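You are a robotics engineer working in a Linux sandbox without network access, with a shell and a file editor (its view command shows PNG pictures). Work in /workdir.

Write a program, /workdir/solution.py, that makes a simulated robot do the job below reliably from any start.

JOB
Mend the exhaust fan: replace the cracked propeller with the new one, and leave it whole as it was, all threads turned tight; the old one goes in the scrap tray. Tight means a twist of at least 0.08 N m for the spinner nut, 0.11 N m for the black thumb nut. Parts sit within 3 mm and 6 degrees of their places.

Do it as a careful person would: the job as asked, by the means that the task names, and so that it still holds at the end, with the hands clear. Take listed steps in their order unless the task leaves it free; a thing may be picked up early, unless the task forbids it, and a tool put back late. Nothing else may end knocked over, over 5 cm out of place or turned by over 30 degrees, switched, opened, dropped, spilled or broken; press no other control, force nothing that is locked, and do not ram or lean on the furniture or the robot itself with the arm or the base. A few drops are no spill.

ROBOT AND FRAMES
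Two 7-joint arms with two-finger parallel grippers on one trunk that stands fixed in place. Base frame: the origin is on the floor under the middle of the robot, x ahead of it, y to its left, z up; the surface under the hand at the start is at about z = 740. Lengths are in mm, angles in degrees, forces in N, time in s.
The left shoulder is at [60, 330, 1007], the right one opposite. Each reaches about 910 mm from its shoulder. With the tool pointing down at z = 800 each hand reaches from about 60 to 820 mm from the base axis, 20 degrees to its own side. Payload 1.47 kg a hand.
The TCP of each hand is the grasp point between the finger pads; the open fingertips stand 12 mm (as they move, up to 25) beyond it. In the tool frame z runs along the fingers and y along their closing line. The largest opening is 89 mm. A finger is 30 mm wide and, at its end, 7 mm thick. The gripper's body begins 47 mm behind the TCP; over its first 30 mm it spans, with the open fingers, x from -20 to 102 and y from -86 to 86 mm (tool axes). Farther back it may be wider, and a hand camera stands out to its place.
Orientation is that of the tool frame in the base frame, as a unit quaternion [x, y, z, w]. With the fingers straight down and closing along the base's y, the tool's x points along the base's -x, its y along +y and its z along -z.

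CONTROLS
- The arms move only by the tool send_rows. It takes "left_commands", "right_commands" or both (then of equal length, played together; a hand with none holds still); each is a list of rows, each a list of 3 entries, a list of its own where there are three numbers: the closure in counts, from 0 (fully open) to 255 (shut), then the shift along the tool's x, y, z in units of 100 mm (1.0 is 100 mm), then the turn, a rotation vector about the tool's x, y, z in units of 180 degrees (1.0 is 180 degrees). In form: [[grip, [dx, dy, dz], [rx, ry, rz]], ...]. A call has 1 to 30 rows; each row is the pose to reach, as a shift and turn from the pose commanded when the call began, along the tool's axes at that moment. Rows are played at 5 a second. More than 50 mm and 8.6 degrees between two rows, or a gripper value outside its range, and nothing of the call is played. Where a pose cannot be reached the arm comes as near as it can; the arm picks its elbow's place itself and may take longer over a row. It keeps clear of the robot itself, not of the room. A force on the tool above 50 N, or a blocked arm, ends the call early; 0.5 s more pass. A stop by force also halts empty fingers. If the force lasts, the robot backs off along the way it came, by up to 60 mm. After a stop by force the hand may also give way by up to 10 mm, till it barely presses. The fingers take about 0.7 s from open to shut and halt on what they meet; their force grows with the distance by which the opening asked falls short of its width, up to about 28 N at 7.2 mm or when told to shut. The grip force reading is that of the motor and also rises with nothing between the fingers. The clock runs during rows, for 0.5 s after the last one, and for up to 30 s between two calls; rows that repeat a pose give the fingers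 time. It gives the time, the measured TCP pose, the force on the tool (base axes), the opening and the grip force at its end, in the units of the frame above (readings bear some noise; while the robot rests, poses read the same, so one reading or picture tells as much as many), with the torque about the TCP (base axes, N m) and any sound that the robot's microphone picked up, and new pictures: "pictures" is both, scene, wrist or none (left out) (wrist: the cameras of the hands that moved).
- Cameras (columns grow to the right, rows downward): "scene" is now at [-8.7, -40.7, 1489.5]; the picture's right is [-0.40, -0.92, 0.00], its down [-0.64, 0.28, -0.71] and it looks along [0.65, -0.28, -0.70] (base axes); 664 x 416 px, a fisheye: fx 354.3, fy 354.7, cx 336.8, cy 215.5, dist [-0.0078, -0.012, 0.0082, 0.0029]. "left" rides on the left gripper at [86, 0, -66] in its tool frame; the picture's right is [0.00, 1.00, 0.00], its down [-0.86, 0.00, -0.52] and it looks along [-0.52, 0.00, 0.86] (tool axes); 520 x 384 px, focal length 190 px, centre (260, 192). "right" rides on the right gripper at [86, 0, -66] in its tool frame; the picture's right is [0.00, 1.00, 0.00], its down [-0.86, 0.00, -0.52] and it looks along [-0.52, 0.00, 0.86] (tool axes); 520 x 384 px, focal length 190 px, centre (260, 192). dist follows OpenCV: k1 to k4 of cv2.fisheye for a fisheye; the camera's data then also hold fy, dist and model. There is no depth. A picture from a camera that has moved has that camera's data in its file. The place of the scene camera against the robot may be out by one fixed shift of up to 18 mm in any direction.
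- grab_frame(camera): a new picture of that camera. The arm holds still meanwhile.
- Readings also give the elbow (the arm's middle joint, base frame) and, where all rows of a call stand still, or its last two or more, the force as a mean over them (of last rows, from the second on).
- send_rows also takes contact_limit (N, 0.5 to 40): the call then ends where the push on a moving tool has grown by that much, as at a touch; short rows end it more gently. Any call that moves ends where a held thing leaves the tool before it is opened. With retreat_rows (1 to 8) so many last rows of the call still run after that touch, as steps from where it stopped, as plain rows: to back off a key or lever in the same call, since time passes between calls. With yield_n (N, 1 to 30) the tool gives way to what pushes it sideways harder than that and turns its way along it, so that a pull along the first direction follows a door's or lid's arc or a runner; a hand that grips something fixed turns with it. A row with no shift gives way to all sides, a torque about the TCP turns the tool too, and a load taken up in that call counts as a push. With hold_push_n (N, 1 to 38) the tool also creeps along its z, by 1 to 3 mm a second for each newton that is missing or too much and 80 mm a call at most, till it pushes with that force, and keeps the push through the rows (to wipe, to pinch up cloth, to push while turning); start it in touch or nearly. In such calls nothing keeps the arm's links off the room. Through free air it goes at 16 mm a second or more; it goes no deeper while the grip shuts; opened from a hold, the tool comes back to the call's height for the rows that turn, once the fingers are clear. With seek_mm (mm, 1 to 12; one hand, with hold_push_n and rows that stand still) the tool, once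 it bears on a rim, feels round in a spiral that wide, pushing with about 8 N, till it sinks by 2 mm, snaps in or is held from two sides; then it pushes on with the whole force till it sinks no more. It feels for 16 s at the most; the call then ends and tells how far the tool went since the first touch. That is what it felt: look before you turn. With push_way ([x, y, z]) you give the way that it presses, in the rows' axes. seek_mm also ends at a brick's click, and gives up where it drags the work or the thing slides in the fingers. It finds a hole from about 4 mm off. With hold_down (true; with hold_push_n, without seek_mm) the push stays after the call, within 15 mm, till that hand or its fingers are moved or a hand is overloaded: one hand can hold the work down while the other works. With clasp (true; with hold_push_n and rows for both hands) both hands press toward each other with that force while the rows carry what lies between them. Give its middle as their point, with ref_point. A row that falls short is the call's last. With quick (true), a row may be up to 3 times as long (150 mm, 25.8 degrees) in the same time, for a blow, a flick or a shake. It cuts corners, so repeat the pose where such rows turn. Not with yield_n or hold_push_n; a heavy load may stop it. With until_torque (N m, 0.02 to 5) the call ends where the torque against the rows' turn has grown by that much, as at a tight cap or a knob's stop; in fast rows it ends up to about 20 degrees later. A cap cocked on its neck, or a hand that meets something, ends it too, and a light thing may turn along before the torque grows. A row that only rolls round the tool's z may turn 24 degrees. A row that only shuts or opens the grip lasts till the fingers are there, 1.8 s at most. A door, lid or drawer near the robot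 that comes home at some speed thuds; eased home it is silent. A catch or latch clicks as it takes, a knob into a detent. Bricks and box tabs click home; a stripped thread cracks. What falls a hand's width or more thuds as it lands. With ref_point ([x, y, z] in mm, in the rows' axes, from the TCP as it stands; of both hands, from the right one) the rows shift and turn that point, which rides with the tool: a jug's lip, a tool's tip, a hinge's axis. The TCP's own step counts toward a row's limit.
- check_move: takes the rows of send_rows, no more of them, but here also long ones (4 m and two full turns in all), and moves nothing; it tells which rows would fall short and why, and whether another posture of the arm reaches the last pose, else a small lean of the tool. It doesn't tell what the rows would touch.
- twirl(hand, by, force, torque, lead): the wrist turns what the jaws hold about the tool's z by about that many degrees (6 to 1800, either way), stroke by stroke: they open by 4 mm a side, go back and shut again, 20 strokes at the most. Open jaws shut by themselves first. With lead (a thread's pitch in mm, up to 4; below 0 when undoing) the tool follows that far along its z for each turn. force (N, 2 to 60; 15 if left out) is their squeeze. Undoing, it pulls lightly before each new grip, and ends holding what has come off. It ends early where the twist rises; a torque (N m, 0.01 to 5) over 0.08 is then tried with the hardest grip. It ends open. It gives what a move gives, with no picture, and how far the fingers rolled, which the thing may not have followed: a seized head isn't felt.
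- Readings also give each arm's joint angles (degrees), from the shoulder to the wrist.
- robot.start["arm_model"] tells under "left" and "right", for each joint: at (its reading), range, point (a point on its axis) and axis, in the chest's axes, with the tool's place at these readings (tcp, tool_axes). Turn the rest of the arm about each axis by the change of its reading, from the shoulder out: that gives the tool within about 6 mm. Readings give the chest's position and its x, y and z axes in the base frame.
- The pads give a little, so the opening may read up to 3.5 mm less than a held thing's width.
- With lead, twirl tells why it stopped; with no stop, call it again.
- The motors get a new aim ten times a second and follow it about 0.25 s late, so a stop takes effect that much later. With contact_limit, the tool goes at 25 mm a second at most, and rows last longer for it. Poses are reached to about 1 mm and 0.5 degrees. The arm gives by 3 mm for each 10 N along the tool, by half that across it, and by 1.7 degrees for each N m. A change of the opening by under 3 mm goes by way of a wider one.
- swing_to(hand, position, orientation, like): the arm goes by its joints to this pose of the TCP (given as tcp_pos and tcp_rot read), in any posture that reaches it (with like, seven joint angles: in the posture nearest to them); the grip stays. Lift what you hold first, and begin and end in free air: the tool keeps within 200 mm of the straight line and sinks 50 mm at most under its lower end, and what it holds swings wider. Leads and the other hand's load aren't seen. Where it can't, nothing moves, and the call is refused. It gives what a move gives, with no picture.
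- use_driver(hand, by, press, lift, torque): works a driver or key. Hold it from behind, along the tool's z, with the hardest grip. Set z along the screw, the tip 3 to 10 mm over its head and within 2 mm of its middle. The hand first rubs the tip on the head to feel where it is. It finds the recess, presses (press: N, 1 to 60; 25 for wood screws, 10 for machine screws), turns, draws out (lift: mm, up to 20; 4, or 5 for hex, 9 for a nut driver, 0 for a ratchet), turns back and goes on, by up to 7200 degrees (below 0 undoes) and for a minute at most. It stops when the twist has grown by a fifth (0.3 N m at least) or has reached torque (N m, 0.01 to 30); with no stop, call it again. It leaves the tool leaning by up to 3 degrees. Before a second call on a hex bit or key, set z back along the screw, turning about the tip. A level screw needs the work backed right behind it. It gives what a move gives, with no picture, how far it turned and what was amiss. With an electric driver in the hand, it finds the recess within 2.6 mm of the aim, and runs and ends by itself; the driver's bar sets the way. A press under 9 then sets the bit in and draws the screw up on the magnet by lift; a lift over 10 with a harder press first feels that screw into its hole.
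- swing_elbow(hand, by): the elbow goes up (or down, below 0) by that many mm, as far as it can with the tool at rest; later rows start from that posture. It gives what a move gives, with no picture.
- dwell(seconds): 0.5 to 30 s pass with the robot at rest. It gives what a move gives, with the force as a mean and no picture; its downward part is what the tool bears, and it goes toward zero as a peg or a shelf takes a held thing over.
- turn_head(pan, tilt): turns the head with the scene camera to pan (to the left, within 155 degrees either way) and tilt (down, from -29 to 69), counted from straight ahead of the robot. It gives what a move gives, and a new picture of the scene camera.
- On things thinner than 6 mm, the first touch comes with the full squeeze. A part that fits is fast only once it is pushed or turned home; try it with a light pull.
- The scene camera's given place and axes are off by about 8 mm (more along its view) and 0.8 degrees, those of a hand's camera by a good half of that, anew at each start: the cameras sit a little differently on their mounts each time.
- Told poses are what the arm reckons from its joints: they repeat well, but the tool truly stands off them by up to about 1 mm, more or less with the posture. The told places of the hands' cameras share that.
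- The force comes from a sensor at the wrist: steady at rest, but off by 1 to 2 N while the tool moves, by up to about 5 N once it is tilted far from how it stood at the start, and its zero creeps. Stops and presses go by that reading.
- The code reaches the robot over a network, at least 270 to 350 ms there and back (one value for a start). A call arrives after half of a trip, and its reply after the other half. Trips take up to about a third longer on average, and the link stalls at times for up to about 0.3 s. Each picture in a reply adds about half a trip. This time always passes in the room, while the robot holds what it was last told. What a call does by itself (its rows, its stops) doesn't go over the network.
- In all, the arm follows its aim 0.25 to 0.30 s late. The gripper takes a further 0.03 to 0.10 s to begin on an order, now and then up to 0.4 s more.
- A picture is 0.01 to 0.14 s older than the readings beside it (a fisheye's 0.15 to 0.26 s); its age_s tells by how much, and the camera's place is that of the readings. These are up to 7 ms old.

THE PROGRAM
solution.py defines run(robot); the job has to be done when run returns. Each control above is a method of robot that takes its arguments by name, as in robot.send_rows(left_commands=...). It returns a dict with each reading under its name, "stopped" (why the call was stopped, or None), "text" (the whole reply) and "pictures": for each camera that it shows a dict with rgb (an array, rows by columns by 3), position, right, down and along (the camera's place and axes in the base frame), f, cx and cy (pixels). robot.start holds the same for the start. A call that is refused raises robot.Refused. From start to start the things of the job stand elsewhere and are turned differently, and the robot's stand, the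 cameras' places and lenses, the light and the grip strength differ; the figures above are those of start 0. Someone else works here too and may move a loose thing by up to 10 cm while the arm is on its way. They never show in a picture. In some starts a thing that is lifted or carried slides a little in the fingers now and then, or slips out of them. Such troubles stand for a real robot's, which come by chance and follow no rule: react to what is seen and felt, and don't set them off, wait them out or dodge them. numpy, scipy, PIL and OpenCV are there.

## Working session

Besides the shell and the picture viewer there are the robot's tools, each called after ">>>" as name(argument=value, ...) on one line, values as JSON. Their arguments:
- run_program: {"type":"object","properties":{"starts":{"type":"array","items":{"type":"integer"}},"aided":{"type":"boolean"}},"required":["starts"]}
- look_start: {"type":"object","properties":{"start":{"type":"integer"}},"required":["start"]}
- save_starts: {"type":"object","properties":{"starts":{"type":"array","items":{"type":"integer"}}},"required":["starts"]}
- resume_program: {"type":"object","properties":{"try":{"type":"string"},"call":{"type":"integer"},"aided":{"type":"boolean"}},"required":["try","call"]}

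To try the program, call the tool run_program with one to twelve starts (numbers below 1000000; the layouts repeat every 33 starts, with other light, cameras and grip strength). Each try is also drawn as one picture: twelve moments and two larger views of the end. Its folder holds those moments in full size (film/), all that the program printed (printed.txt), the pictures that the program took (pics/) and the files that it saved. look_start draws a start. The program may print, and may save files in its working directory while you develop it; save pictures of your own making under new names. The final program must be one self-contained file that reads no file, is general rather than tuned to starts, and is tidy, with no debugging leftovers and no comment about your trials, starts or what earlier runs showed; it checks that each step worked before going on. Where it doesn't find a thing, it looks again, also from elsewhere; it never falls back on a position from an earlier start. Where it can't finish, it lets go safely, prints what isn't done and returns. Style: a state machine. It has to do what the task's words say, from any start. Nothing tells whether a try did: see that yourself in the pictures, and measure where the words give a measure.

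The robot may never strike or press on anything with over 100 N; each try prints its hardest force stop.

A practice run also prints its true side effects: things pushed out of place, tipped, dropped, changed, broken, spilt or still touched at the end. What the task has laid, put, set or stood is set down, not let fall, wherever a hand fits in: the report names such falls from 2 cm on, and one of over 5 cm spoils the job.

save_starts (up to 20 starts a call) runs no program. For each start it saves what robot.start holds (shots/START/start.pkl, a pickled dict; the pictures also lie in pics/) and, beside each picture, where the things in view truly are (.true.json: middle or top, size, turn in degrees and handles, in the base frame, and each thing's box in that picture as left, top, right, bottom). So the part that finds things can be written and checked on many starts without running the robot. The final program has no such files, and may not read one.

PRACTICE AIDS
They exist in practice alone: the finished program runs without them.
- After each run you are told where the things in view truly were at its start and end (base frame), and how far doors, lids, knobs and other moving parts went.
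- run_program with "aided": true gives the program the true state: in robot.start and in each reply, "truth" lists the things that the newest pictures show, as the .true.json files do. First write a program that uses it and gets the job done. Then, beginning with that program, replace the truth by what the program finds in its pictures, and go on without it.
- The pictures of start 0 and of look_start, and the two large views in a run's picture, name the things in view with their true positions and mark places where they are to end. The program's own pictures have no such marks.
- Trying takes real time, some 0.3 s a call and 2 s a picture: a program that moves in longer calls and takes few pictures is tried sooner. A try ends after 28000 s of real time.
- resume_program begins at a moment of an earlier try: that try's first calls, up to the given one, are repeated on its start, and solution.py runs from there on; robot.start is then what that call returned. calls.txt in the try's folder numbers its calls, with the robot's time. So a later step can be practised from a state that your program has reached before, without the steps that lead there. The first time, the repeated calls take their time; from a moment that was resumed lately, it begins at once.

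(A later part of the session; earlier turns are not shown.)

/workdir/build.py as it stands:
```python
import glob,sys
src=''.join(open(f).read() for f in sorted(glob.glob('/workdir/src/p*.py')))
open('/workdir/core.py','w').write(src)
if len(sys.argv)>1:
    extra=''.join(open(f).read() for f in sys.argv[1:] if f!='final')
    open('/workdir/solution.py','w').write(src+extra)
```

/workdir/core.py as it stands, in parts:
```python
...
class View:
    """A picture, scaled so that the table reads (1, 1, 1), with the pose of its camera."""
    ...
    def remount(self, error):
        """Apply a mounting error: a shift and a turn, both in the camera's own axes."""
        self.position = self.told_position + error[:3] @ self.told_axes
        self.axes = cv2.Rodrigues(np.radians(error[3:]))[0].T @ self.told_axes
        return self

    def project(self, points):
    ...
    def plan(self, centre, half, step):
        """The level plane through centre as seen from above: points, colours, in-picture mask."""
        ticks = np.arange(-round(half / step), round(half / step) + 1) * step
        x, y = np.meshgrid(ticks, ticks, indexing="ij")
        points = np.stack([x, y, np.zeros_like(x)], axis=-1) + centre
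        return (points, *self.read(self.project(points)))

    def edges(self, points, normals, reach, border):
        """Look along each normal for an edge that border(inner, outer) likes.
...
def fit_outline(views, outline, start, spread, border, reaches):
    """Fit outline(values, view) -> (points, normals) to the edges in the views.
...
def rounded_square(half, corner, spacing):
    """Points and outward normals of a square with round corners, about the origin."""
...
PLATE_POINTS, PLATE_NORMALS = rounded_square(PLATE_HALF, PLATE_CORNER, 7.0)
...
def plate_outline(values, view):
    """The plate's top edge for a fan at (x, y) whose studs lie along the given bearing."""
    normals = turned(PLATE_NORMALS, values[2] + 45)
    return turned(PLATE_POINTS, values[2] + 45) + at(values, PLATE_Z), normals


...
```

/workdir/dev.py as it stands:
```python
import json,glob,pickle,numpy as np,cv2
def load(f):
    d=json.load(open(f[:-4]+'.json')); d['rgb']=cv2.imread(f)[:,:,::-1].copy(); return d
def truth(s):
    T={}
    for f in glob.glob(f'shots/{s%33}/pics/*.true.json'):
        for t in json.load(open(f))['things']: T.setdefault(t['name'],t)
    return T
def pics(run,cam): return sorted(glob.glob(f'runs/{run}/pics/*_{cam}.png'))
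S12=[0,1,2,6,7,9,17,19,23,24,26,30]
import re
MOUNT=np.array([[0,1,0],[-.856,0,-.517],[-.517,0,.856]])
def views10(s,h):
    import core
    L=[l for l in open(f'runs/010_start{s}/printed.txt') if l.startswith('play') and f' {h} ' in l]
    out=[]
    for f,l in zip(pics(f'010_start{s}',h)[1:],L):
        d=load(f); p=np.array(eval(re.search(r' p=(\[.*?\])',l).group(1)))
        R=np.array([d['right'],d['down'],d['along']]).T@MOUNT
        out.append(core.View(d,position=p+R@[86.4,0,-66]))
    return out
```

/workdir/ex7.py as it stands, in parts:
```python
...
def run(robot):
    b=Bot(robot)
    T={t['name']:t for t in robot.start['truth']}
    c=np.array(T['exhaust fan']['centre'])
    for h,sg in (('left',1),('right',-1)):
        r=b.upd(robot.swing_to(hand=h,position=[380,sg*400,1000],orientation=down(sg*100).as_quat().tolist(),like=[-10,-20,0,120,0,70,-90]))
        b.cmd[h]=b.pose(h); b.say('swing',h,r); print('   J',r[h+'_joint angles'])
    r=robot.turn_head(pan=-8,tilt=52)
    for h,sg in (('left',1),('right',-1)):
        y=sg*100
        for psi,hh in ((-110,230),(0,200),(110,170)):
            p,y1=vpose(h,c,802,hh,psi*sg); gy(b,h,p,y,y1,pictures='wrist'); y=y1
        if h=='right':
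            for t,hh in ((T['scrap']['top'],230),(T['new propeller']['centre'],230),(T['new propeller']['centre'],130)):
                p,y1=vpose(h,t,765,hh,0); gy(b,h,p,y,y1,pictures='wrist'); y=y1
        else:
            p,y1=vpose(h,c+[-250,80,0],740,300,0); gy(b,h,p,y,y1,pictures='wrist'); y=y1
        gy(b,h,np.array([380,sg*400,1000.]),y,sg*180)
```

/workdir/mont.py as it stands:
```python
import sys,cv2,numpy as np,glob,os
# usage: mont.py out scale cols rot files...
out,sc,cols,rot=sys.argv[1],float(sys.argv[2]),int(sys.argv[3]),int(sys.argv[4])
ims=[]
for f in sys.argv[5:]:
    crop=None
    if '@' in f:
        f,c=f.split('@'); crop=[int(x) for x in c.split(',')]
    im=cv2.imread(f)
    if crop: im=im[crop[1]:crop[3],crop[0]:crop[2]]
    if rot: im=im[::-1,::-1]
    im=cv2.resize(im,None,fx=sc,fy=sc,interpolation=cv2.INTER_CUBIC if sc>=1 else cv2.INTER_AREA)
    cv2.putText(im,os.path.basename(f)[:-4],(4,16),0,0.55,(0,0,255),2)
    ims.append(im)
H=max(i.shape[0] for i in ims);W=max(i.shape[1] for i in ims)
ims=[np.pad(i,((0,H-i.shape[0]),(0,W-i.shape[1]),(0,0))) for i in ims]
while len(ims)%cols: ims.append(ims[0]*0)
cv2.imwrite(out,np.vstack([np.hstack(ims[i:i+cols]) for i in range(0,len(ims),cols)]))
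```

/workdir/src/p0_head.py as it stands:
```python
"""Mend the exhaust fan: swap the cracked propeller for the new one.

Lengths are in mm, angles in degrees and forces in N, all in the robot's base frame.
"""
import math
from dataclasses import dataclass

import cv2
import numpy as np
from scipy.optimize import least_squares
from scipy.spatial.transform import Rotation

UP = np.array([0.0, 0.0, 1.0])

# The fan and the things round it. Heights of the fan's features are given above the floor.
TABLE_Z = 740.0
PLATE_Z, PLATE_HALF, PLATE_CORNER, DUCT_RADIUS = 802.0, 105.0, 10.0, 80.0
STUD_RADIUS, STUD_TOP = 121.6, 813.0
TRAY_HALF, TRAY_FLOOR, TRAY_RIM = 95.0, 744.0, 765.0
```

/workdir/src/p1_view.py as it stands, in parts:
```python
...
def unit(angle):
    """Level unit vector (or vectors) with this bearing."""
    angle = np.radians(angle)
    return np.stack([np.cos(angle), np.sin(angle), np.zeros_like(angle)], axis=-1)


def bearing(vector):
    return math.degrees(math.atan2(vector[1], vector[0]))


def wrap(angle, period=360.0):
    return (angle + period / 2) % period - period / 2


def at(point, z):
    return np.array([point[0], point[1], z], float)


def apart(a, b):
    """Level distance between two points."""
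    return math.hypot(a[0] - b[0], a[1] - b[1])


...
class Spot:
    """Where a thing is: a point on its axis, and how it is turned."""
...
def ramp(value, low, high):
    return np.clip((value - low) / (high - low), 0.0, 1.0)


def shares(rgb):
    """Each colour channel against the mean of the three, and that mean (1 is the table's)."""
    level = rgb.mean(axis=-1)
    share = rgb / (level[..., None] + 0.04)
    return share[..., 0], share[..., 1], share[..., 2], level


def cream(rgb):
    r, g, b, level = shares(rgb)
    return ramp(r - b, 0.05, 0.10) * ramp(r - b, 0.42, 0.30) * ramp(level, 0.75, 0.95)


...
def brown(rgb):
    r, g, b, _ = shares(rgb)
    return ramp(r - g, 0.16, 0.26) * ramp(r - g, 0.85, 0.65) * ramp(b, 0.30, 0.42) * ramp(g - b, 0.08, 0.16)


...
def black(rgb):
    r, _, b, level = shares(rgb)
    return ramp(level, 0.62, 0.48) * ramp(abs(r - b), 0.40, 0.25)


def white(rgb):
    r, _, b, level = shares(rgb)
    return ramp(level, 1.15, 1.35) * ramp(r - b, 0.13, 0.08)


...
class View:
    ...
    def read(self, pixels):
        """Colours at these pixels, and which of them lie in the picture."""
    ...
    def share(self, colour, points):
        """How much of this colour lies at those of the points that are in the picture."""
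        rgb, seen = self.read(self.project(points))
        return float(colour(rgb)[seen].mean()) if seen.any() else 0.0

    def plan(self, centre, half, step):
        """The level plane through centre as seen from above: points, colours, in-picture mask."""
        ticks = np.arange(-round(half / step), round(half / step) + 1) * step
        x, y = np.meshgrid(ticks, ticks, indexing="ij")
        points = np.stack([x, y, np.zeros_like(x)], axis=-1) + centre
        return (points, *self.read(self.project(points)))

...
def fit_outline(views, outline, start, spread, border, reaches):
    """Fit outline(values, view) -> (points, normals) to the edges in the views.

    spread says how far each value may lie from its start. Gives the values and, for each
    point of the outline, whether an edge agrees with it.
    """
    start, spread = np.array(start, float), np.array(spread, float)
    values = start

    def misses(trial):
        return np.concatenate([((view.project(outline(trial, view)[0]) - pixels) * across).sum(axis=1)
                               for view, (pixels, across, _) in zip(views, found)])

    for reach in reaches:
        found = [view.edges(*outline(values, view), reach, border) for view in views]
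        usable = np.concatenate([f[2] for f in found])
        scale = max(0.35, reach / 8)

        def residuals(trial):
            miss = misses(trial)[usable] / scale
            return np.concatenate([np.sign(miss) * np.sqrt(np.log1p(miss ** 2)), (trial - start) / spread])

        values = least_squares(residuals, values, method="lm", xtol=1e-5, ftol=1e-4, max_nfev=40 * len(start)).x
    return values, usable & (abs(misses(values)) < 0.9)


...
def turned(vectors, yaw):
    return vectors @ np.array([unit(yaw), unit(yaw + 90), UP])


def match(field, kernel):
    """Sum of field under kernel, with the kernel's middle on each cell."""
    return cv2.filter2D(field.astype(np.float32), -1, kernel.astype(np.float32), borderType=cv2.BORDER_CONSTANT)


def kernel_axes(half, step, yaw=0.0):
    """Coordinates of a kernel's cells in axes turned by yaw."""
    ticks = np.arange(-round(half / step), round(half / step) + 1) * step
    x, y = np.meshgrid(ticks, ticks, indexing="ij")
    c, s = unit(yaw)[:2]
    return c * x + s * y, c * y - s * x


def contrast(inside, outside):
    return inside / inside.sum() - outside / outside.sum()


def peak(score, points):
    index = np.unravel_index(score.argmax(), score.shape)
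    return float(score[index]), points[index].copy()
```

View /workdir/v/a.png

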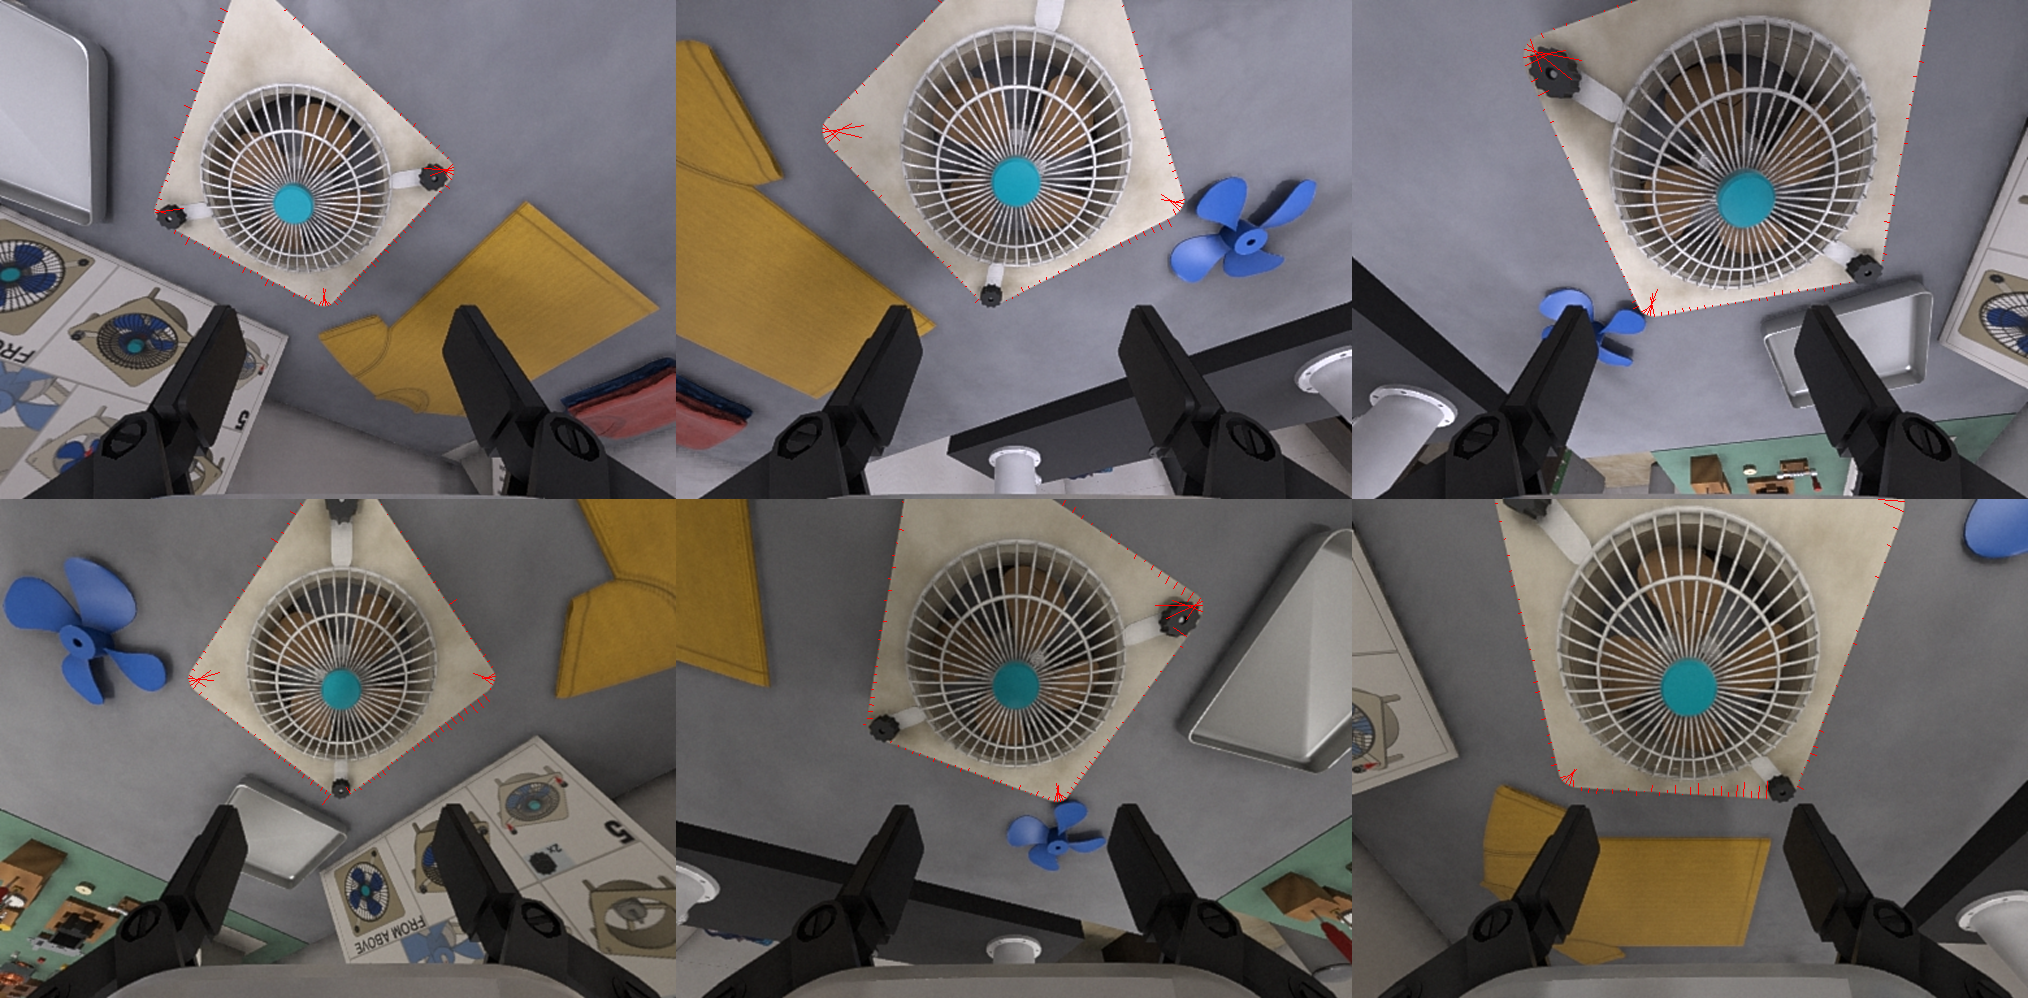

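```bash
cd /workdir && python3 mont.py v/a.png 1 4 0 runs/007_start0/pics/{039,078,080,089,094,096}_left.png runs/008_start0/pics/{145,147,163,171,174}_left.png runs/008_start0/pics/181_right.png; python3 mont.py v/b.png 4 4 0 runs/010_start0/pics/019_right.png@200,70,320,180 runs/010_start0/pics/007_left.png@80,0,200,110 runs/007_start0/pics/031_left.png@200,200,320,310 runs/008_start0/pics/137_left.png@200,180,320,290
```

```text
(no output)
```

View /workdir/v/a.png

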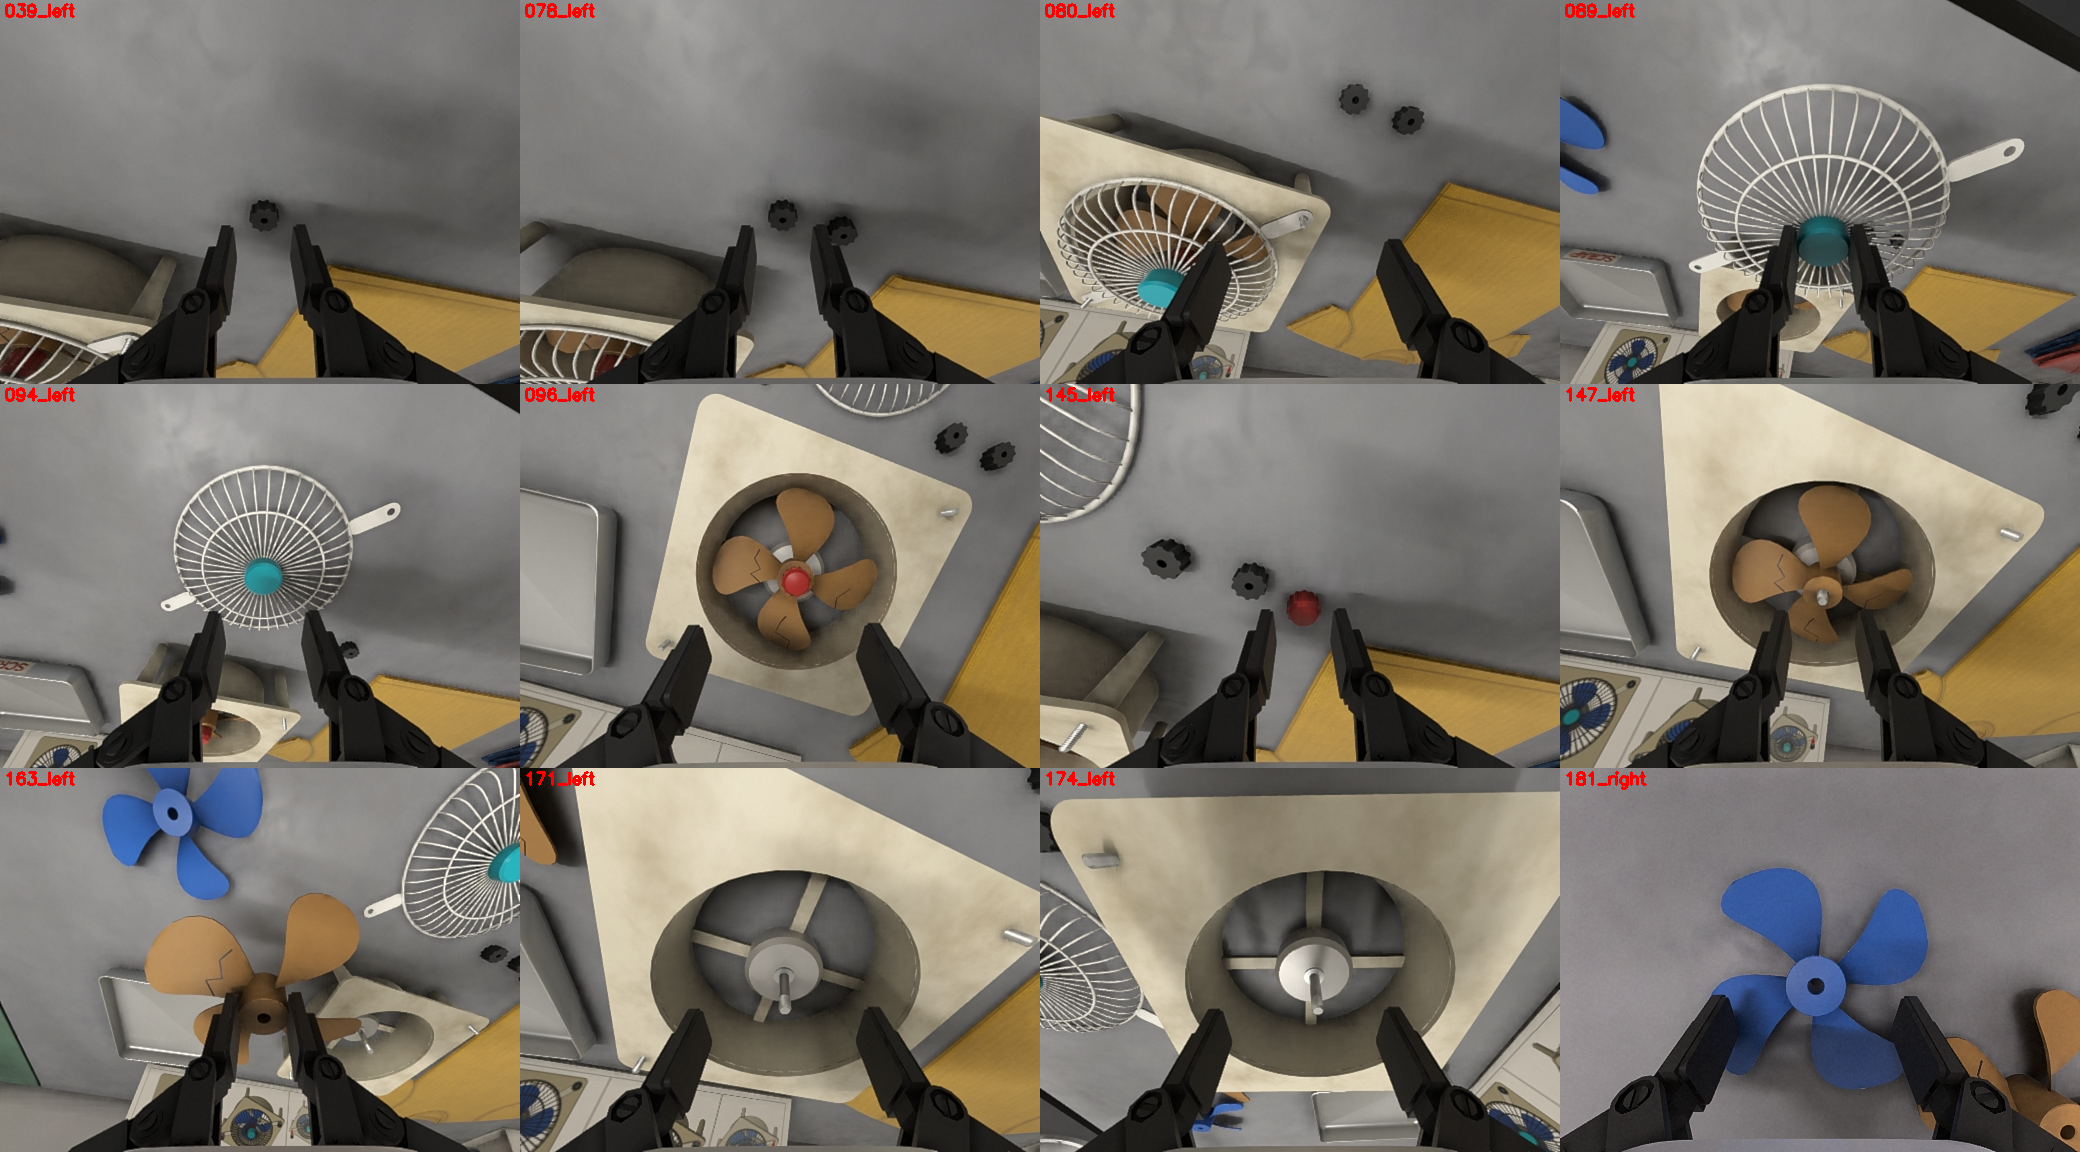

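View /workdir/v/b.png

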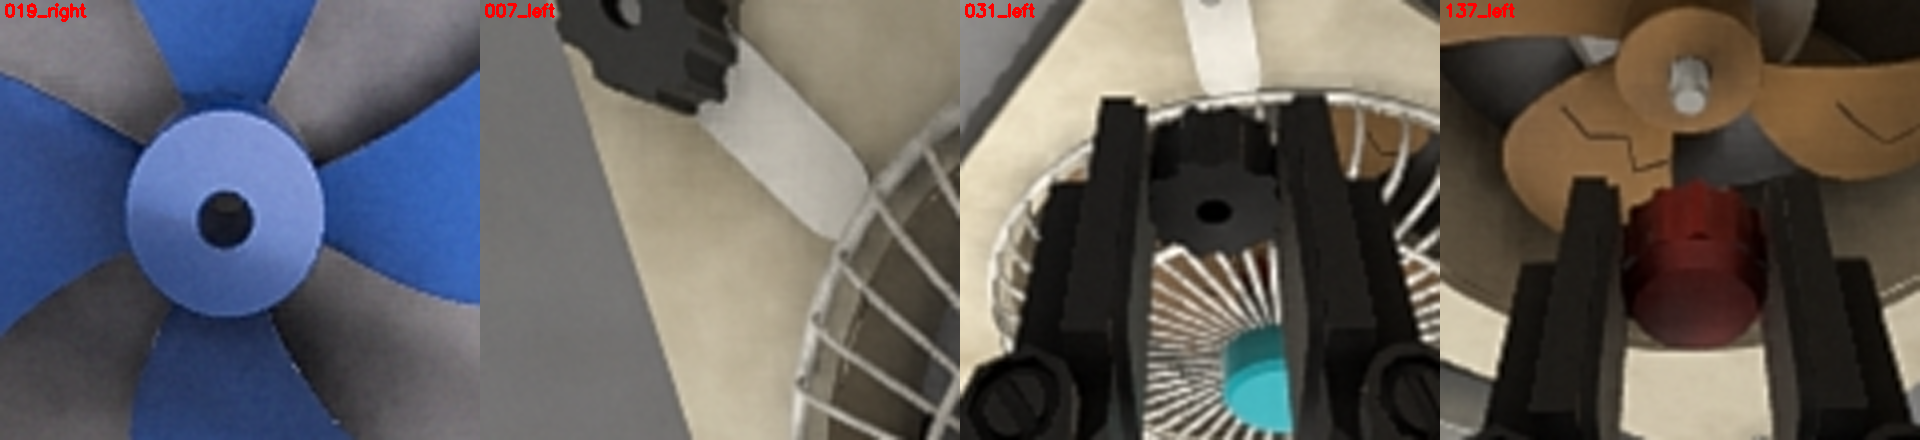

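```bash
cd /workdir && cat > t3.py <<'EOF'
from dev import *
from core import *
np.set_printoptions(suppress=True,linewidth=200)
EL=np.array([-1.51,-4.33,-0.01,-0.16,0,0.01]); ER=np.array([1.97,1.68,5.81,-0.91,0.27,-0.12])
def V(f): return View(load(f)).remount(EL if 'left' in f else ER)
def ortho(f,c,half,step,grid=10):
    v=V(f); P,rgb,seen=v.plan(np.array(c,float),half,step)
    im=np.clip(rgb*seen[...,None]*125,0,255).astype(np.uint8)[::-1,::-1,::-1].copy()
    n=im.shape[0]//2
    for k in range(-int(half//grid),int(half//grid)+1):
        for j in range(-int(half//grid),int(half//grid)+1):
            cv2.circle(im,(n+round(k*grid/step),n+round(j*grid/step)),2 if k==0 or j==0 else 1,(0,0,255),-1)
    return im
if __name__=='__main__':
    a=ortho('runs/007_start0/pics/094_left.png',[350,140,742],140,0.28)
    b=ortho('runs/008_start0/pics/181_right.png',[421,-167,766],80,0.16)
    cv2.imwrite('v/a.png',np.hstack([a,b]))
    # plate corner radius
    import core
    for cr in (12,13,14,15,16):
        core.PLATE_POINTS,core.PLATE_NORMALS=rounded_square(105,cr,7.0)
        out=[]
        for f in ('runs/007_start0/pics/096_left.png','runs/008_start0/pics/147_left.png','runs/008_start0/pics/174_left.png'):
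            v=V(f); x,ok=fit_outline([v],plate_outline,[600,140,45],[50,50,20],plate_border,(10,4,3))
            P,N=plate_outline(x,v); px,ac,us=v.edges(P,N,3,plate_border); m=((v.project(P)-px)*ac).sum(1)
            corner=abs(core.PLATE_NORMALS[:,0]*core.PLATE_NORMALS[:,1])>0.1
            out.append((np.round(x,2).tolist(),int(ok.sum()),round(float(np.median(m[us&corner])),2),round(float(np.median(m[us&~corner])),2)))
        print(cr,out)
EOF
python3 t3.py
```

```text
12 [([599.66, 139.7, 45.9], 101, 1.08, 0.05), ([599.93, 139.42, 45.89], 94, 1.15, 0.14), ([601.04, 139.26, 45.59], 86, 2.88, -0.17)]
13 [([599.63, 139.7, 45.9], 106, 0.62, 0.05), ([599.94, 139.4, 45.9], 92, 0.61, 0.16), ([601.07, 139.25, 45.59], 82, 1.27, -0.17)]
14 [([599.61, 139.7, 45.9], 106, 0.13, 0.07), ([599.95, 139.4, 45.9], 95, 0.27, 0.16), ([601.01, 139.26, 45.59], 84, -0.15, -0.19)]
15 [([599.6, 139.69, 45.91], 104, -0.22, 0.08), ([599.93, 139.43, 45.91], 96, -0.1, 0.14), ([601.02, 139.27, 45.59], 83, -1.27, -0.17)]
16 [([599.6, 139.68, 45.89], 98, -0.56, 0.06), ([599.93, 139.44, 45.89], 90, -0.45, 0.16), ([601.03, 139.27, 45.59], 81, -2.15, -0.19)]
```

View /workdir/v/a.png

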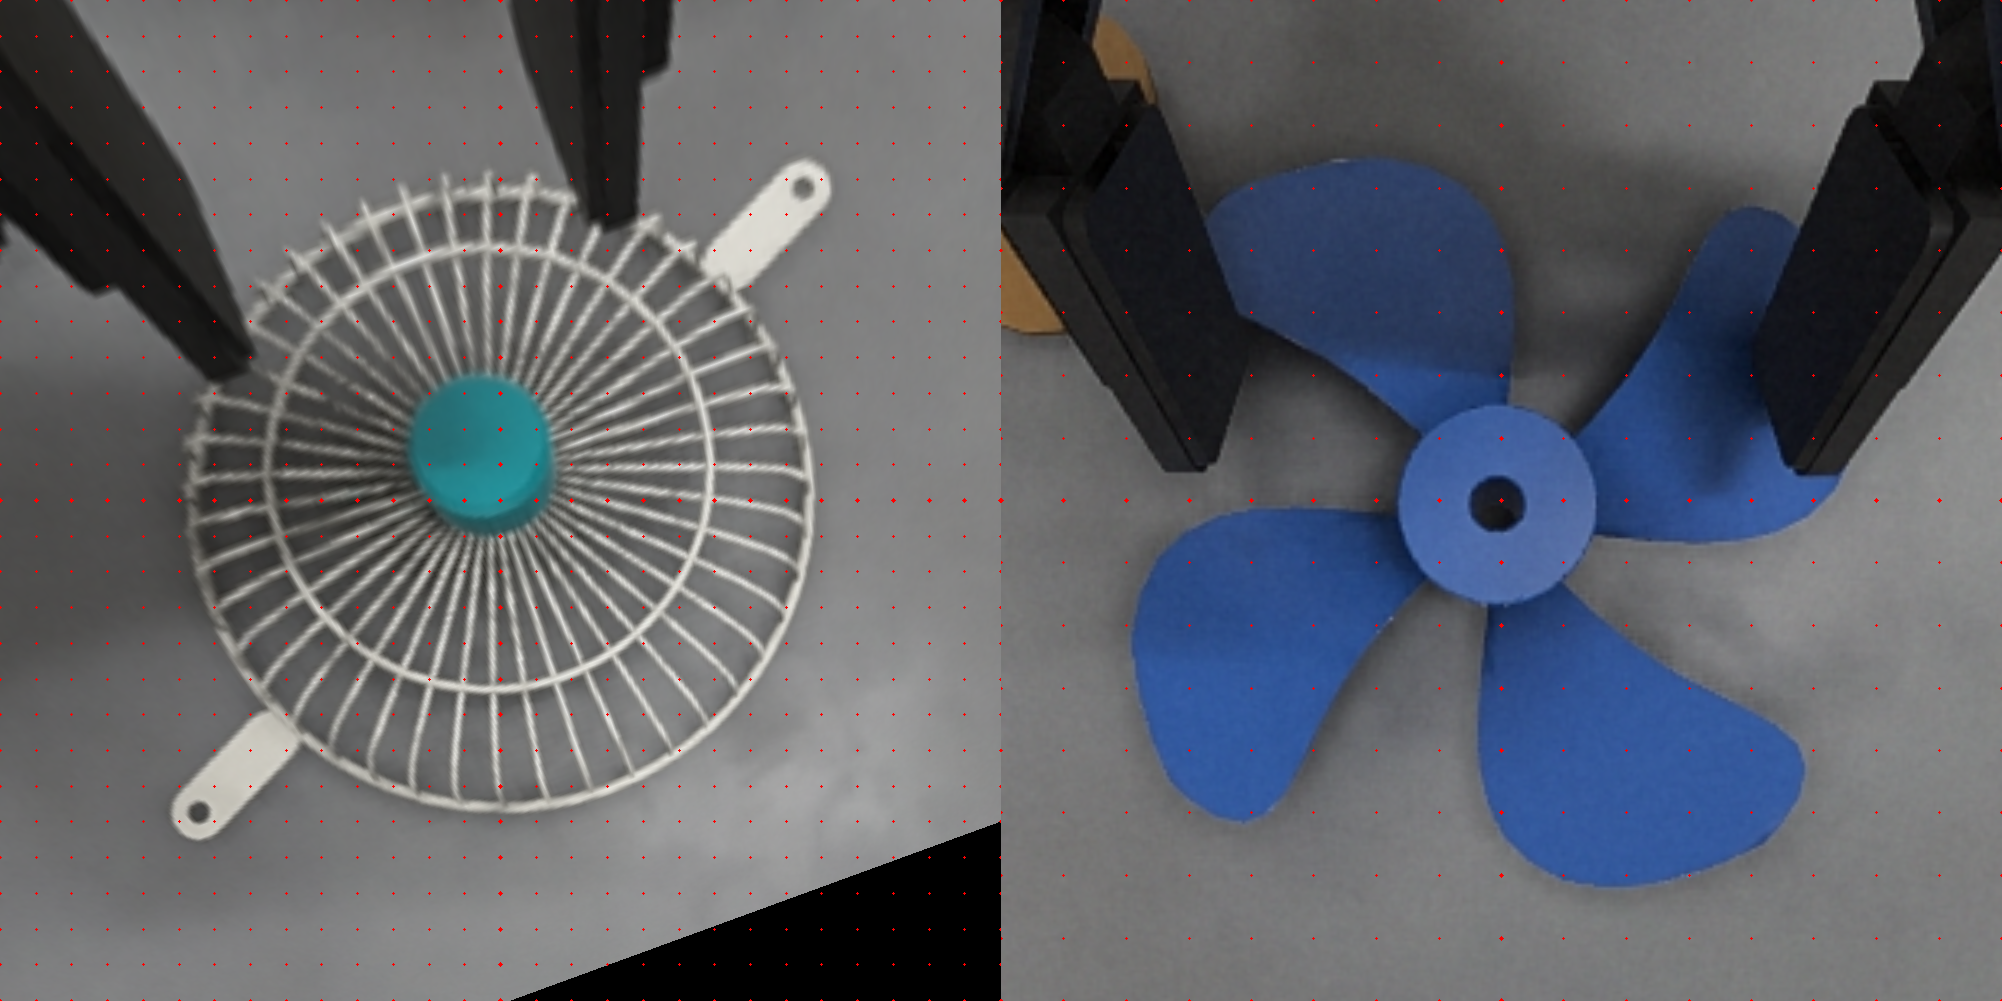

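```bash
cd /workdir && python3 - <<'EOF'
import re
p='src/p0_head.py'; s=open(p).read()
s=s.replace("PLATE_Z, PLATE_HALF, PLATE_CORNER, DUCT_RADIUS = 802.0, 105.0, 10.0, 80.0","PLATE_Z, PLATE_HALF, PLATE_CORNER = 802.0, 105.0, 14.0")
s=s.replace("TRAY_HALF,","GUARD_RING, TAB_HALF, TAB_THICKNESS = 87.5, 7.5, 2.0\nTRAY_HALF,")
open(p,'w').write(s)
p='src/p1_view.py'; s=open(p).read()
s=s.replace('''    def plan(self, centre, half, step):
        """The level plane through centre as seen from above: points, colours, in-picture mask."""
        ticks = np.arange(-round(half / step), round(half / step) + 1) * step
        x, y = np.meshgrid(ticks, ticks, indexing="ij")
''','''    def plan(self, centre, half, step, yaw=0.0):
        """The level plane through centre as seen from above: points, colours, in-picture mask."""
        x, y = grid(half, step, -yaw)
''')
s=s.replace('''def kernel_axes(half, step, yaw=0.0):
    """Coordinates of a kernel's cells in axes turned by yaw."""''','''def grid(half, step, yaw=0.0):
    """Coordinates of a square grid's cells in axes turned by yaw."""''')
s=s.replace('''    """Fit outline(values, view) -> (points, normals) to the edges in the views.

    spread says how far each value may lie from its start. Gives the values and, for each
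    point of the outline, whether an edge agrees with it.
    """''','''    """Fit outline(values, view) -> (points, normals) to the edges in the views.

    spread says how far each value may lie from its start; reaches are the search widths in
    pixels, round by round. Gives the values and which points of the outline an edge agrees with.
    """''')
open(p,'w').write(s)
EOF
cat > src/p2_find.py <<'EOF'

# ---------------------------------------------------------------- the parts

@dataclass(frozen=True)
class Kind:
    """A kind of part. Heights are counted from its foot."""
    name: str
    colour: object
    rings: tuple      # (radius, height) pairs that outline the round piece the fingers hold
    bore: float       # radius of the hole in its top, 0 if it has none
    span: float       # radius of the whole part
    grasp: float      # height of the fingertips when they hold it
    seat: float       # the foot's height above the floor when it is on the fan
    entry: float      # the foot's height above the floor where it meets its stud or shaft
    pitch: float = 0.0
    torque: float = 0.0

    @property
    def width(self):
        return 2 * max(radius for radius, _ in self.rings)

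    @property
    def height(self):
        return self.rings[-1][1]


NUT = Kind("thumb nut", black, ((10.1, 0), (10.1, 12)), 2.6, 11, 1.5, 804, 813, pitch=0.8, torque=0.22)
SPINNER = Kind("spinner nut", red, ((11.1, 0), (11.1, 11), (9.0, 16)), 0, 12, 3.0, 793, 804, pitch=1.0, torque=0.17)
GUARD = Kind("guard", teal, ((17.0, 18), (17.0, 26), (15.0, 30)), 0, 130, 21.0, 802, 813)
OLD = Kind("cracked propeller", brown, ((15.6, 0), (15.6, 26)), 4.3, 76, 18.0, 767, 804)
NEW = Kind("new propeller", blue, OLD.rings, OLD.bore, OLD.span, OLD.grasp, OLD.seat, OLD.entry)

CIRCLE = unit(np.arange(0.0, 360.0, 7.5))


def spot_part(view, kind, guess, radius):
    """Rough foot point of a part that stands at guess's height within radius of it, or None."""
    bladed = kind in (OLD, NEW)
    size, step = (70.0, 3.0) if bladed else (kind.width / 2, 1.5)
    points, rgb, seen = view.plan(guess + UP * kind.height * (0.8 if kind is GUARD else 0.5), radius + size + 25, step)
    field = kind.colour(rgb) * seen
    distance = np.hypot(*grid(size + 25, step))
    if bladed:
        kernel = contrast(distance < size, distance > size + 15) + contrast(distance < 15, distance > size + 15)
        score = match(field, kernel) / 1.5
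    else:
        score = match(field + (kind is NUT) * ~seen, contrast(distance < size, abs(distance - size - 11) < 4))
    score, point = peak(score * (np.linalg.norm(points[..., :2] - guess[:2], axis=-1) <= radius), points)
    return at(point, guess[2]) if score > 0.62 else None


def silhouette(kind, foot, view):
    """Points and normals of the outline that the part's round piece shows to the camera."""
    radii, heights = np.array(kind.rings, float).T
    offset = foot - view.position
    extent = (CIRCLE @ offset)[:, None] + radii
    ring = (extent / (-offset[2] - heights)).argmax(axis=1)
    return foot + CIRCLE * radii[ring, None] + UP * heights[ring, None], CIRCLE


def colour_border(colour):
    return lambda inner, outer: colour(inner) * (1 - colour(outer))


def fit_silhouette(view, kind, foot):
    values, agreed = fit_outline([view], lambda v, _: silhouette(kind, at(v, foot[2]), view), foot[:2], (20, 20),
                                 colour_border(kind.colour), (7, 3))
    return at(values, foot[2]) if agreed.mean() > 0.25 else None


def fit_bore(view, kind, foot, radius):
    """Foot point of a part from the dark hole in its top, or None."""
    step = 0.25
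    points, rgb, seen = view.plan(foot + UP * kind.height, radius + 12, step)
    distance = np.hypot(*grid(10, step))
    rim = (distance > kind.bore + 1) & (distance < kind.bore + 4.5)
    level = rgb.mean(axis=-1) if kind is NUT else rgb.max(axis=-1)
    score = match(np.log(level + 0.03), contrast(rim, distance < kind.bore))
    score *= ramp(match(kind.colour(rgb) * seen, rim / rim.sum()), 0.6, 0.9)
    score, point = peak(score * (np.linalg.norm(points[..., :2] - foot[:2], axis=-1) <= radius), points)
    return at(point, foot[2]) if score > 0.25 else None


def blade_yaw(view, kind, foot):
    """Bearing of a propeller's blades, up to quarter turns."""
    angles = np.arange(0.0, 360.0, 3.0)
    points = foot + UP * kind.height / 2 + np.arange(30.0, 62.0, 2.0)[:, None, None] * unit(angles)
    rgb, seen = view.read(view.project(points))
    known = seen * (1 - black(rgb))
    cover = kind.colour(rgb)
    wave = ((cover - (cover * known).sum() / (known.sum() + 1e-6)) * known * np.exp(4j * np.radians(angles))).sum()
    return math.degrees(np.angle(wave)) / 4


def tab_outline():
    """Points and normals round the guard's two tabs, for a guard that lies along x."""
    run = np.arange(GUARD_RING + 8, STUD_RADIUS + 0.1, 2.5)[:, None] * unit(0.0)
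    end = unit(np.arange(-75.0, 76.0, 15.0))
    sides = [np.tile(unit(angle), (len(run), 1)) for angle in (90.0, -90.0)]
    normals = np.concatenate([*sides, end])
    points = np.concatenate([run, run, np.tile(STUD_RADIUS * unit(0.0), (len(end), 1))]) + TAB_HALF * normals
    return np.concatenate([points, -points]) + UP * TAB_THICKNESS, np.concatenate([normals, -normals])


TAB_POINTS, TAB_NORMALS = tab_outline()


def tab_border(inner, outer):
    return white(inner) * ramp(inner[..., 2] - outer[..., 2], 0.05, 0.15)


def fit_tabs(view, foot):
    """The guard's place and the bearing of its tabs, or None."""
    angles = np.arange(0.0, 180.0, 1.0)
    run = np.concatenate([np.arange(-116.0, -95.0, 2.0), np.arange(96.0, 117.0, 2.0)])[:, None, None]

    def whiteness(sideways):
        rgb, seen = view.read(view.project(foot + UP * TAB_THICKNESS + run * unit(angles) + sideways * unit(angles + 90)))
        return (white(rgb) * seen).mean(axis=0)

    yaw = angles[(whiteness(-4) + whiteness(0) + whiteness(4) - whiteness(-12) - whiteness(12)).argmax()]
    values, agreed = fit_outline([view], lambda v, _: (turned(TAB_POINTS, v[2]) + at(v, foot[2]), turned(TAB_NORMALS, v[2])),
                                 [*foot[:2], yaw], (5, 5, 5), tab_border, (6, 3))
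    return Spot(at(values, foot[2]), values[2]) if agreed.reshape(2, -1).mean(axis=1).min() > 0.3 else None


def find_part(view, kind, guess, radius):
    """Exact place of a part that stands at guess's height within radius of it, or None."""
    foot = spot_part(view, kind, guess, radius)
    if foot is None:
        return None
    foot = fit_bore(view, kind, foot, 20) if kind in (OLD, NEW) else fit_silhouette(view, kind, foot)
    if foot is None:
        return None
    if kind is GUARD:
        return fit_tabs(view, foot)
    return Spot(foot, blade_yaw(view, kind, foot) if kind in (OLD, NEW) else 0.0)


# ---------------------------------------------------------------- the fan, the tray, the table

PLATE_POINTS, PLATE_NORMALS = rounded_square(PLATE_HALF, PLATE_CORNER, 7.0)


def plate_border(inner, outer):
    return cream(inner) * (1 - 0.9 * cream(outer)) * ramp(outer.mean(axis=-1), 0.35, 0.50)


def plate_outline(values, view):
    """The plate's edge for a fan at (x, y) whose studs lie along the given bearing."""
    points = turned(PLATE_POINTS, values[2] + 45) + at(values, PLATE_Z)
    normals = turned(PLATE_NORMALS, values[2] + 45)
    flank_shows = ((view.position - points) * normals).sum(axis=1) > 0
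    return points - 2 * UP * flank_shows[:, None], normals


def spot_fan(view, guess, radius):
    """Rough place of the cream plate within radius of guess, or None."""
    step = 4.0
    points, rgb, seen = view.plan(at(guess, PLATE_Z), radius + 170, step)
    field = (cream(rgb) - 0.4) * seen * (1 - black(rgb))
    near = np.linalg.norm(points[..., :2] - guess[:2], axis=-1) <= radius
    best, spot = 0.3, None
    for yaw in np.arange(0.0, 90.0, 5.0):
        x, y = grid(170, step, yaw + 45)
        box = np.maximum(abs(x), abs(y))
        kernel = contrast((box < PLATE_HALF) & (np.hypot(x, y) > 92), (box > PLATE_HALF) & (box < PLATE_HALF + 14))
        score, point = peak(match(field, kernel) * near, points)
        if score > best:
            best, spot = score, Spot(point, yaw)
    return spot


def fit_fan(view, fan):
    """Exact place of the fan near where it was, or None unless two sides at right angles agree."""
    values, agreed = fit_outline([view], plate_outline, [*fan.point[:2], fan.yaw], (30, 30, 10), plate_border, (12, 5, 3))
    sides = agreed.reshape(2, 2, -1).sum(axis=(0, 2))
    if sides.min() < 8 or sides.sum() < 28:
        return None
    return Spot(at(values, PLATE_Z), values[2])


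def find_fan(view, fan):
    """The fan's exact place, where it was or as far off as it may have been pushed; or None."""
    found = fit_fan(view, fan)
    if found is None or apart(found.point, fan.point) > 6:
        rough = spot_fan(view, fan.point, 140)
        if rough is not None:
            return fit_fan(view, Spot(rough.point, fan.yaw + wrap(rough.yaw - fan.yaw, 90)))
    return found


def calibrate(views, fan):
    """The hand camera's mounting error and the fan's place, from several views of the plate."""
    def outline(values, view):
        index = 9 + 6 * views.index(view)
        return plate_outline(values, view.remount(values[3:9] + values[index:index + 6]))

    start = [*fan.point[:2], fan.yaw] + [0.0] * (6 + 6 * len(views))
    spread = [50, 50, 20] + [5, 5, 5, 0.5, 0.5, 0.5] + [0.3, 0.3, 0.3, 0.05, 0.05, 0.05] * len(views)
    values, agreed = fit_outline(views, outline, start, spread, plate_border, (18, 8, 4, 3))
    if agreed.reshape(len(views), -1).sum(axis=1).min() < 45:
        return None
    return values[3:9], Spot(at(values, PLATE_Z), values[2])


def studs(fan):
    """The two studs' points at the plate's height, the one nearer to the robot first."""
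    return sorted((fan.point + STUD_RADIUS * unit(fan.yaw + turn) for turn in (0, 180)), key=lambda point: point[0])


def nut_share(view, stud):
    """How much of a thumb nut shows on this stud, from 0 to 1."""
    return view.share(black, at(stud, NUT.seat + NUT.height) + 6.5 * CIRCLE)


def neutral(rgb):
    r, g, b, level = shares(rgb)
    return (np.maximum(abs(r - b), abs(r + b - 2 * g)) < 0.11) & (level > 0.5)


def find_tray(view, guess, radius):
    """The tray within radius of guess, by its four straight rims round a plain grey floor; or None."""
    step = 3.0
    rim, run, floor = round((TRAY_HALF - 3) / step), round(150 / step), round(130 / step)
    best, spot = 0.55, None
    for yaw in np.arange(0.0, 90.0, 4.0):
        points, rgb, seen = view.plan(at(guess, TRAY_RIM), radius + 110, step, yaw)
        known = cv2.erode((seen & (brown(rgb) < 0.3) & (rgb.mean(axis=-1) > 0.35)).astype(np.float32), np.ones((3, 3)))
        level = np.log(rgb.mean(axis=-1) + 0.05)
        sides, rough = [], 0.0
        for axis in (0, 1):
            slope = np.gradient(level, axis=axis).astype(np.float32) * known
            rough = rough + ramp(abs(slope), 0.04, 0.10)
            window = (run, 1) if axis == 0 else (1, run)
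            line = ramp(abs(cv2.blur(slope, (5, 1) if axis == 0 else (1, 5))), 0.015, 0.06)
            line = cv2.blur(cv2.dilate(line, np.ones((3, 1) if axis == 0 else (1, 3))), window)
            side = (line + 0.05) / (cv2.blur(known, window) + 0.15)
            sides += [np.roll(side, shift, axis) for shift in (rim, -rim)]
        clutter = cv2.blur((np.minimum(rough, 1) + ~neutral(rgb)) * known, (floor, floor))
        score = (np.mean(sides, axis=0) + np.min(sides, axis=0)) / 2 - clutter
        score, point = peak(score * (np.linalg.norm(points[..., :2] - guess[:2], axis=-1) <= radius), points)
        if score > best:
            best, spot = score, Spot(at(point, TRAY_FLOOR), yaw)
    find_tray.score = best
    return spot


def free_place(view, fan, wish, span, taken, usable):
    """The bare spot of table nearest to wish with room for a part of this span, or None.

    taken lists (point, span) of places to keep clear; usable(points) masks where the hand can work.
    """
    step = 5.0
    points, rgb, seen = view.plan(at(wish, TABLE_Z), 420, step)
    bare = cv2.medianBlur((neutral(rgb) & (rgb.mean(axis=-1) < 1.45) & seen).astype(np.uint8), 3)
    room = cv2.distanceTransform(np.pad(bare, 1), cv2.DIST_L2, 5)[1:-1, 1:-1] * step
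    for point, other in taken:
        room = np.minimum(room, np.linalg.norm(points[..., :2] - point[:2], axis=-1) - other)
    off_plate = abs(turned(points - fan.point, -fan.yaw - 45)[..., :2]).max(axis=-1) - PLATE_HALF
    fits = (room > span + 12) & (off_plate > max(span + 15, 120)) & usable(points)
    score = np.minimum(room - span, 45) * 3 - np.linalg.norm(points[..., :2] - wish[:2], axis=-1)
    return peak(np.where(fits, score, -np.inf), points)[1] if fits.any() else None

EOF
python3 build.py && cat > t4.py <<'EOF'
import time,sys
from dev import *
from core import *
import core
np.set_printoptions(suppress=True,linewidth=200,precision=1)
for s in S12:
    T=truth(s); c=np.array(T['exhaust fan']['centre']); pr=at(T['new propeller']['centre'],740); tr=np.array(T['scrap']['top'])
    sv=View(load(pics(f'010_start{s}','scene')[1]))
    f=spot_fan(sv,np.array([550,0,0.]),400); sv.position=sv.position+at(c-f.point,0)
    t=time.time(); a=find_tray(sv,np.array([600,-50,0.]),450); o=f'{s:2d} scene tray {find_tray.score:.2f} {None if a is None else ((a.point-tr)[:2],round(wrap(a.yaw-T["scrap"]["yaw"],90)))} t={time.time()-t:.1f}'
    p=spot_part(sv,NEW,np.array([450,-50,740.]),450); o+=f' prop {None if p is None else (p-pr)[:2]}'
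    V=views10(s,'right'); e,fan=calibrate(V[:3],f)
    for v in V: v.remount(e)
    a=find_tray(V[3],tr+[30,30,0],140); o+=f' | hand tray {find_tray.score:.2f} {None if a is None else ((a.point-tr)[:2],round(wrap(a.yaw-T["scrap"]["yaw"],90)))}'
    for v in V[4:6]:
        a=find_part(v,NEW,pr+[20,20,0],140); o+=f' | {None if a is None else ((a.point-pr)[:2],round(wrap(a.yaw-T["new propeller"]["yaw"],90),1))}'
    print(o.replace('array',''),[round(nut_share(V[1],fan.point+STUD_RADIUS*unit(fan.yaw+k*90)),1) for k in range(4)])
EOF
python3 t4.py
```

```text
 0 scene tray 0.91 (([-448.,  226.]), -6) t=0.6 prop [ -5. -12.] | hand tray 0.77 (([ 4. , -0.9]), 2) | (([0.5, 0.2]), 4.1) | (([0.5, 0.2]), 5.1) [0.0, 1.0, 0.0, 0.3]
 1 scene tray 0.92 (([-10.,  -7.]), -1) t=0.6 prop [-13.  -6.] | hand tray 0.91 (([12.7,  3.2]), 15) | (([ 0.2, -0.8]), 6.1) | (([ 0., -1.]), 6.8) [0.0, 1.0, 0.0, 0.5]
 2 scene tray 1.03 (([-142. ,  555.3]), 10) t=0.6 prop [-10.  -6.] | hand tray 0.85 (([-3.9, -5.7]), 0) | (([0.2, 0.5]), 4.7) | (([0.5, 0. ]), 4.8) [0.0, 1.0, 0.0, 0.4]Traceback (most recent call last):
  File "/workdir/t4.py", line 12, in <module>
    V=views10(s,'right'); e,fan=calibrate(V[:3],f)
                          ^^^^^
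TypeError: cannot unpack non-iterable NoneType object
```

```bash
cd /workdir && cat > t5.py <<'EOF'
from dev import *
from core import *
ims=[]
for s in (0,1,2,6,9,26):
    T=truth(s); c=np.array(T['exhaust fan']['centre']); tr=np.array(T['scrap']['top'])
    sv=View(load(pics(f'010_start{s}','scene')[1]))
    f=spot_fan(sv,np.array([550,0,0.]),400); sv.position=sv.position+at(c-f.point,0)
    col=[]
    for v in (sv,views10(s,'right')[3],views10(s,'right')[1]):
        P,rgb,seen=v.plan(at(tr,765),160,1.0,T['scrap']['yaw']+90)
        im=np.clip(rgb*seen[...,None]*120,0,255).astype(np.uint8)[::-1,::-1,::-1].copy()
        for a in (65,255):
            for b in (65,160,255): cv2.circle(im,(a,b),1,(0,0,255),-1); cv2.circle(im,(b,a),1,(0,0,255),-1)
        col.append(im)
    ims.append(np.vstack(col))
cv2.imwrite('v/a.png',np.hstack(ims))
EOF
python3 t5.py
```

```text
(no output)
```

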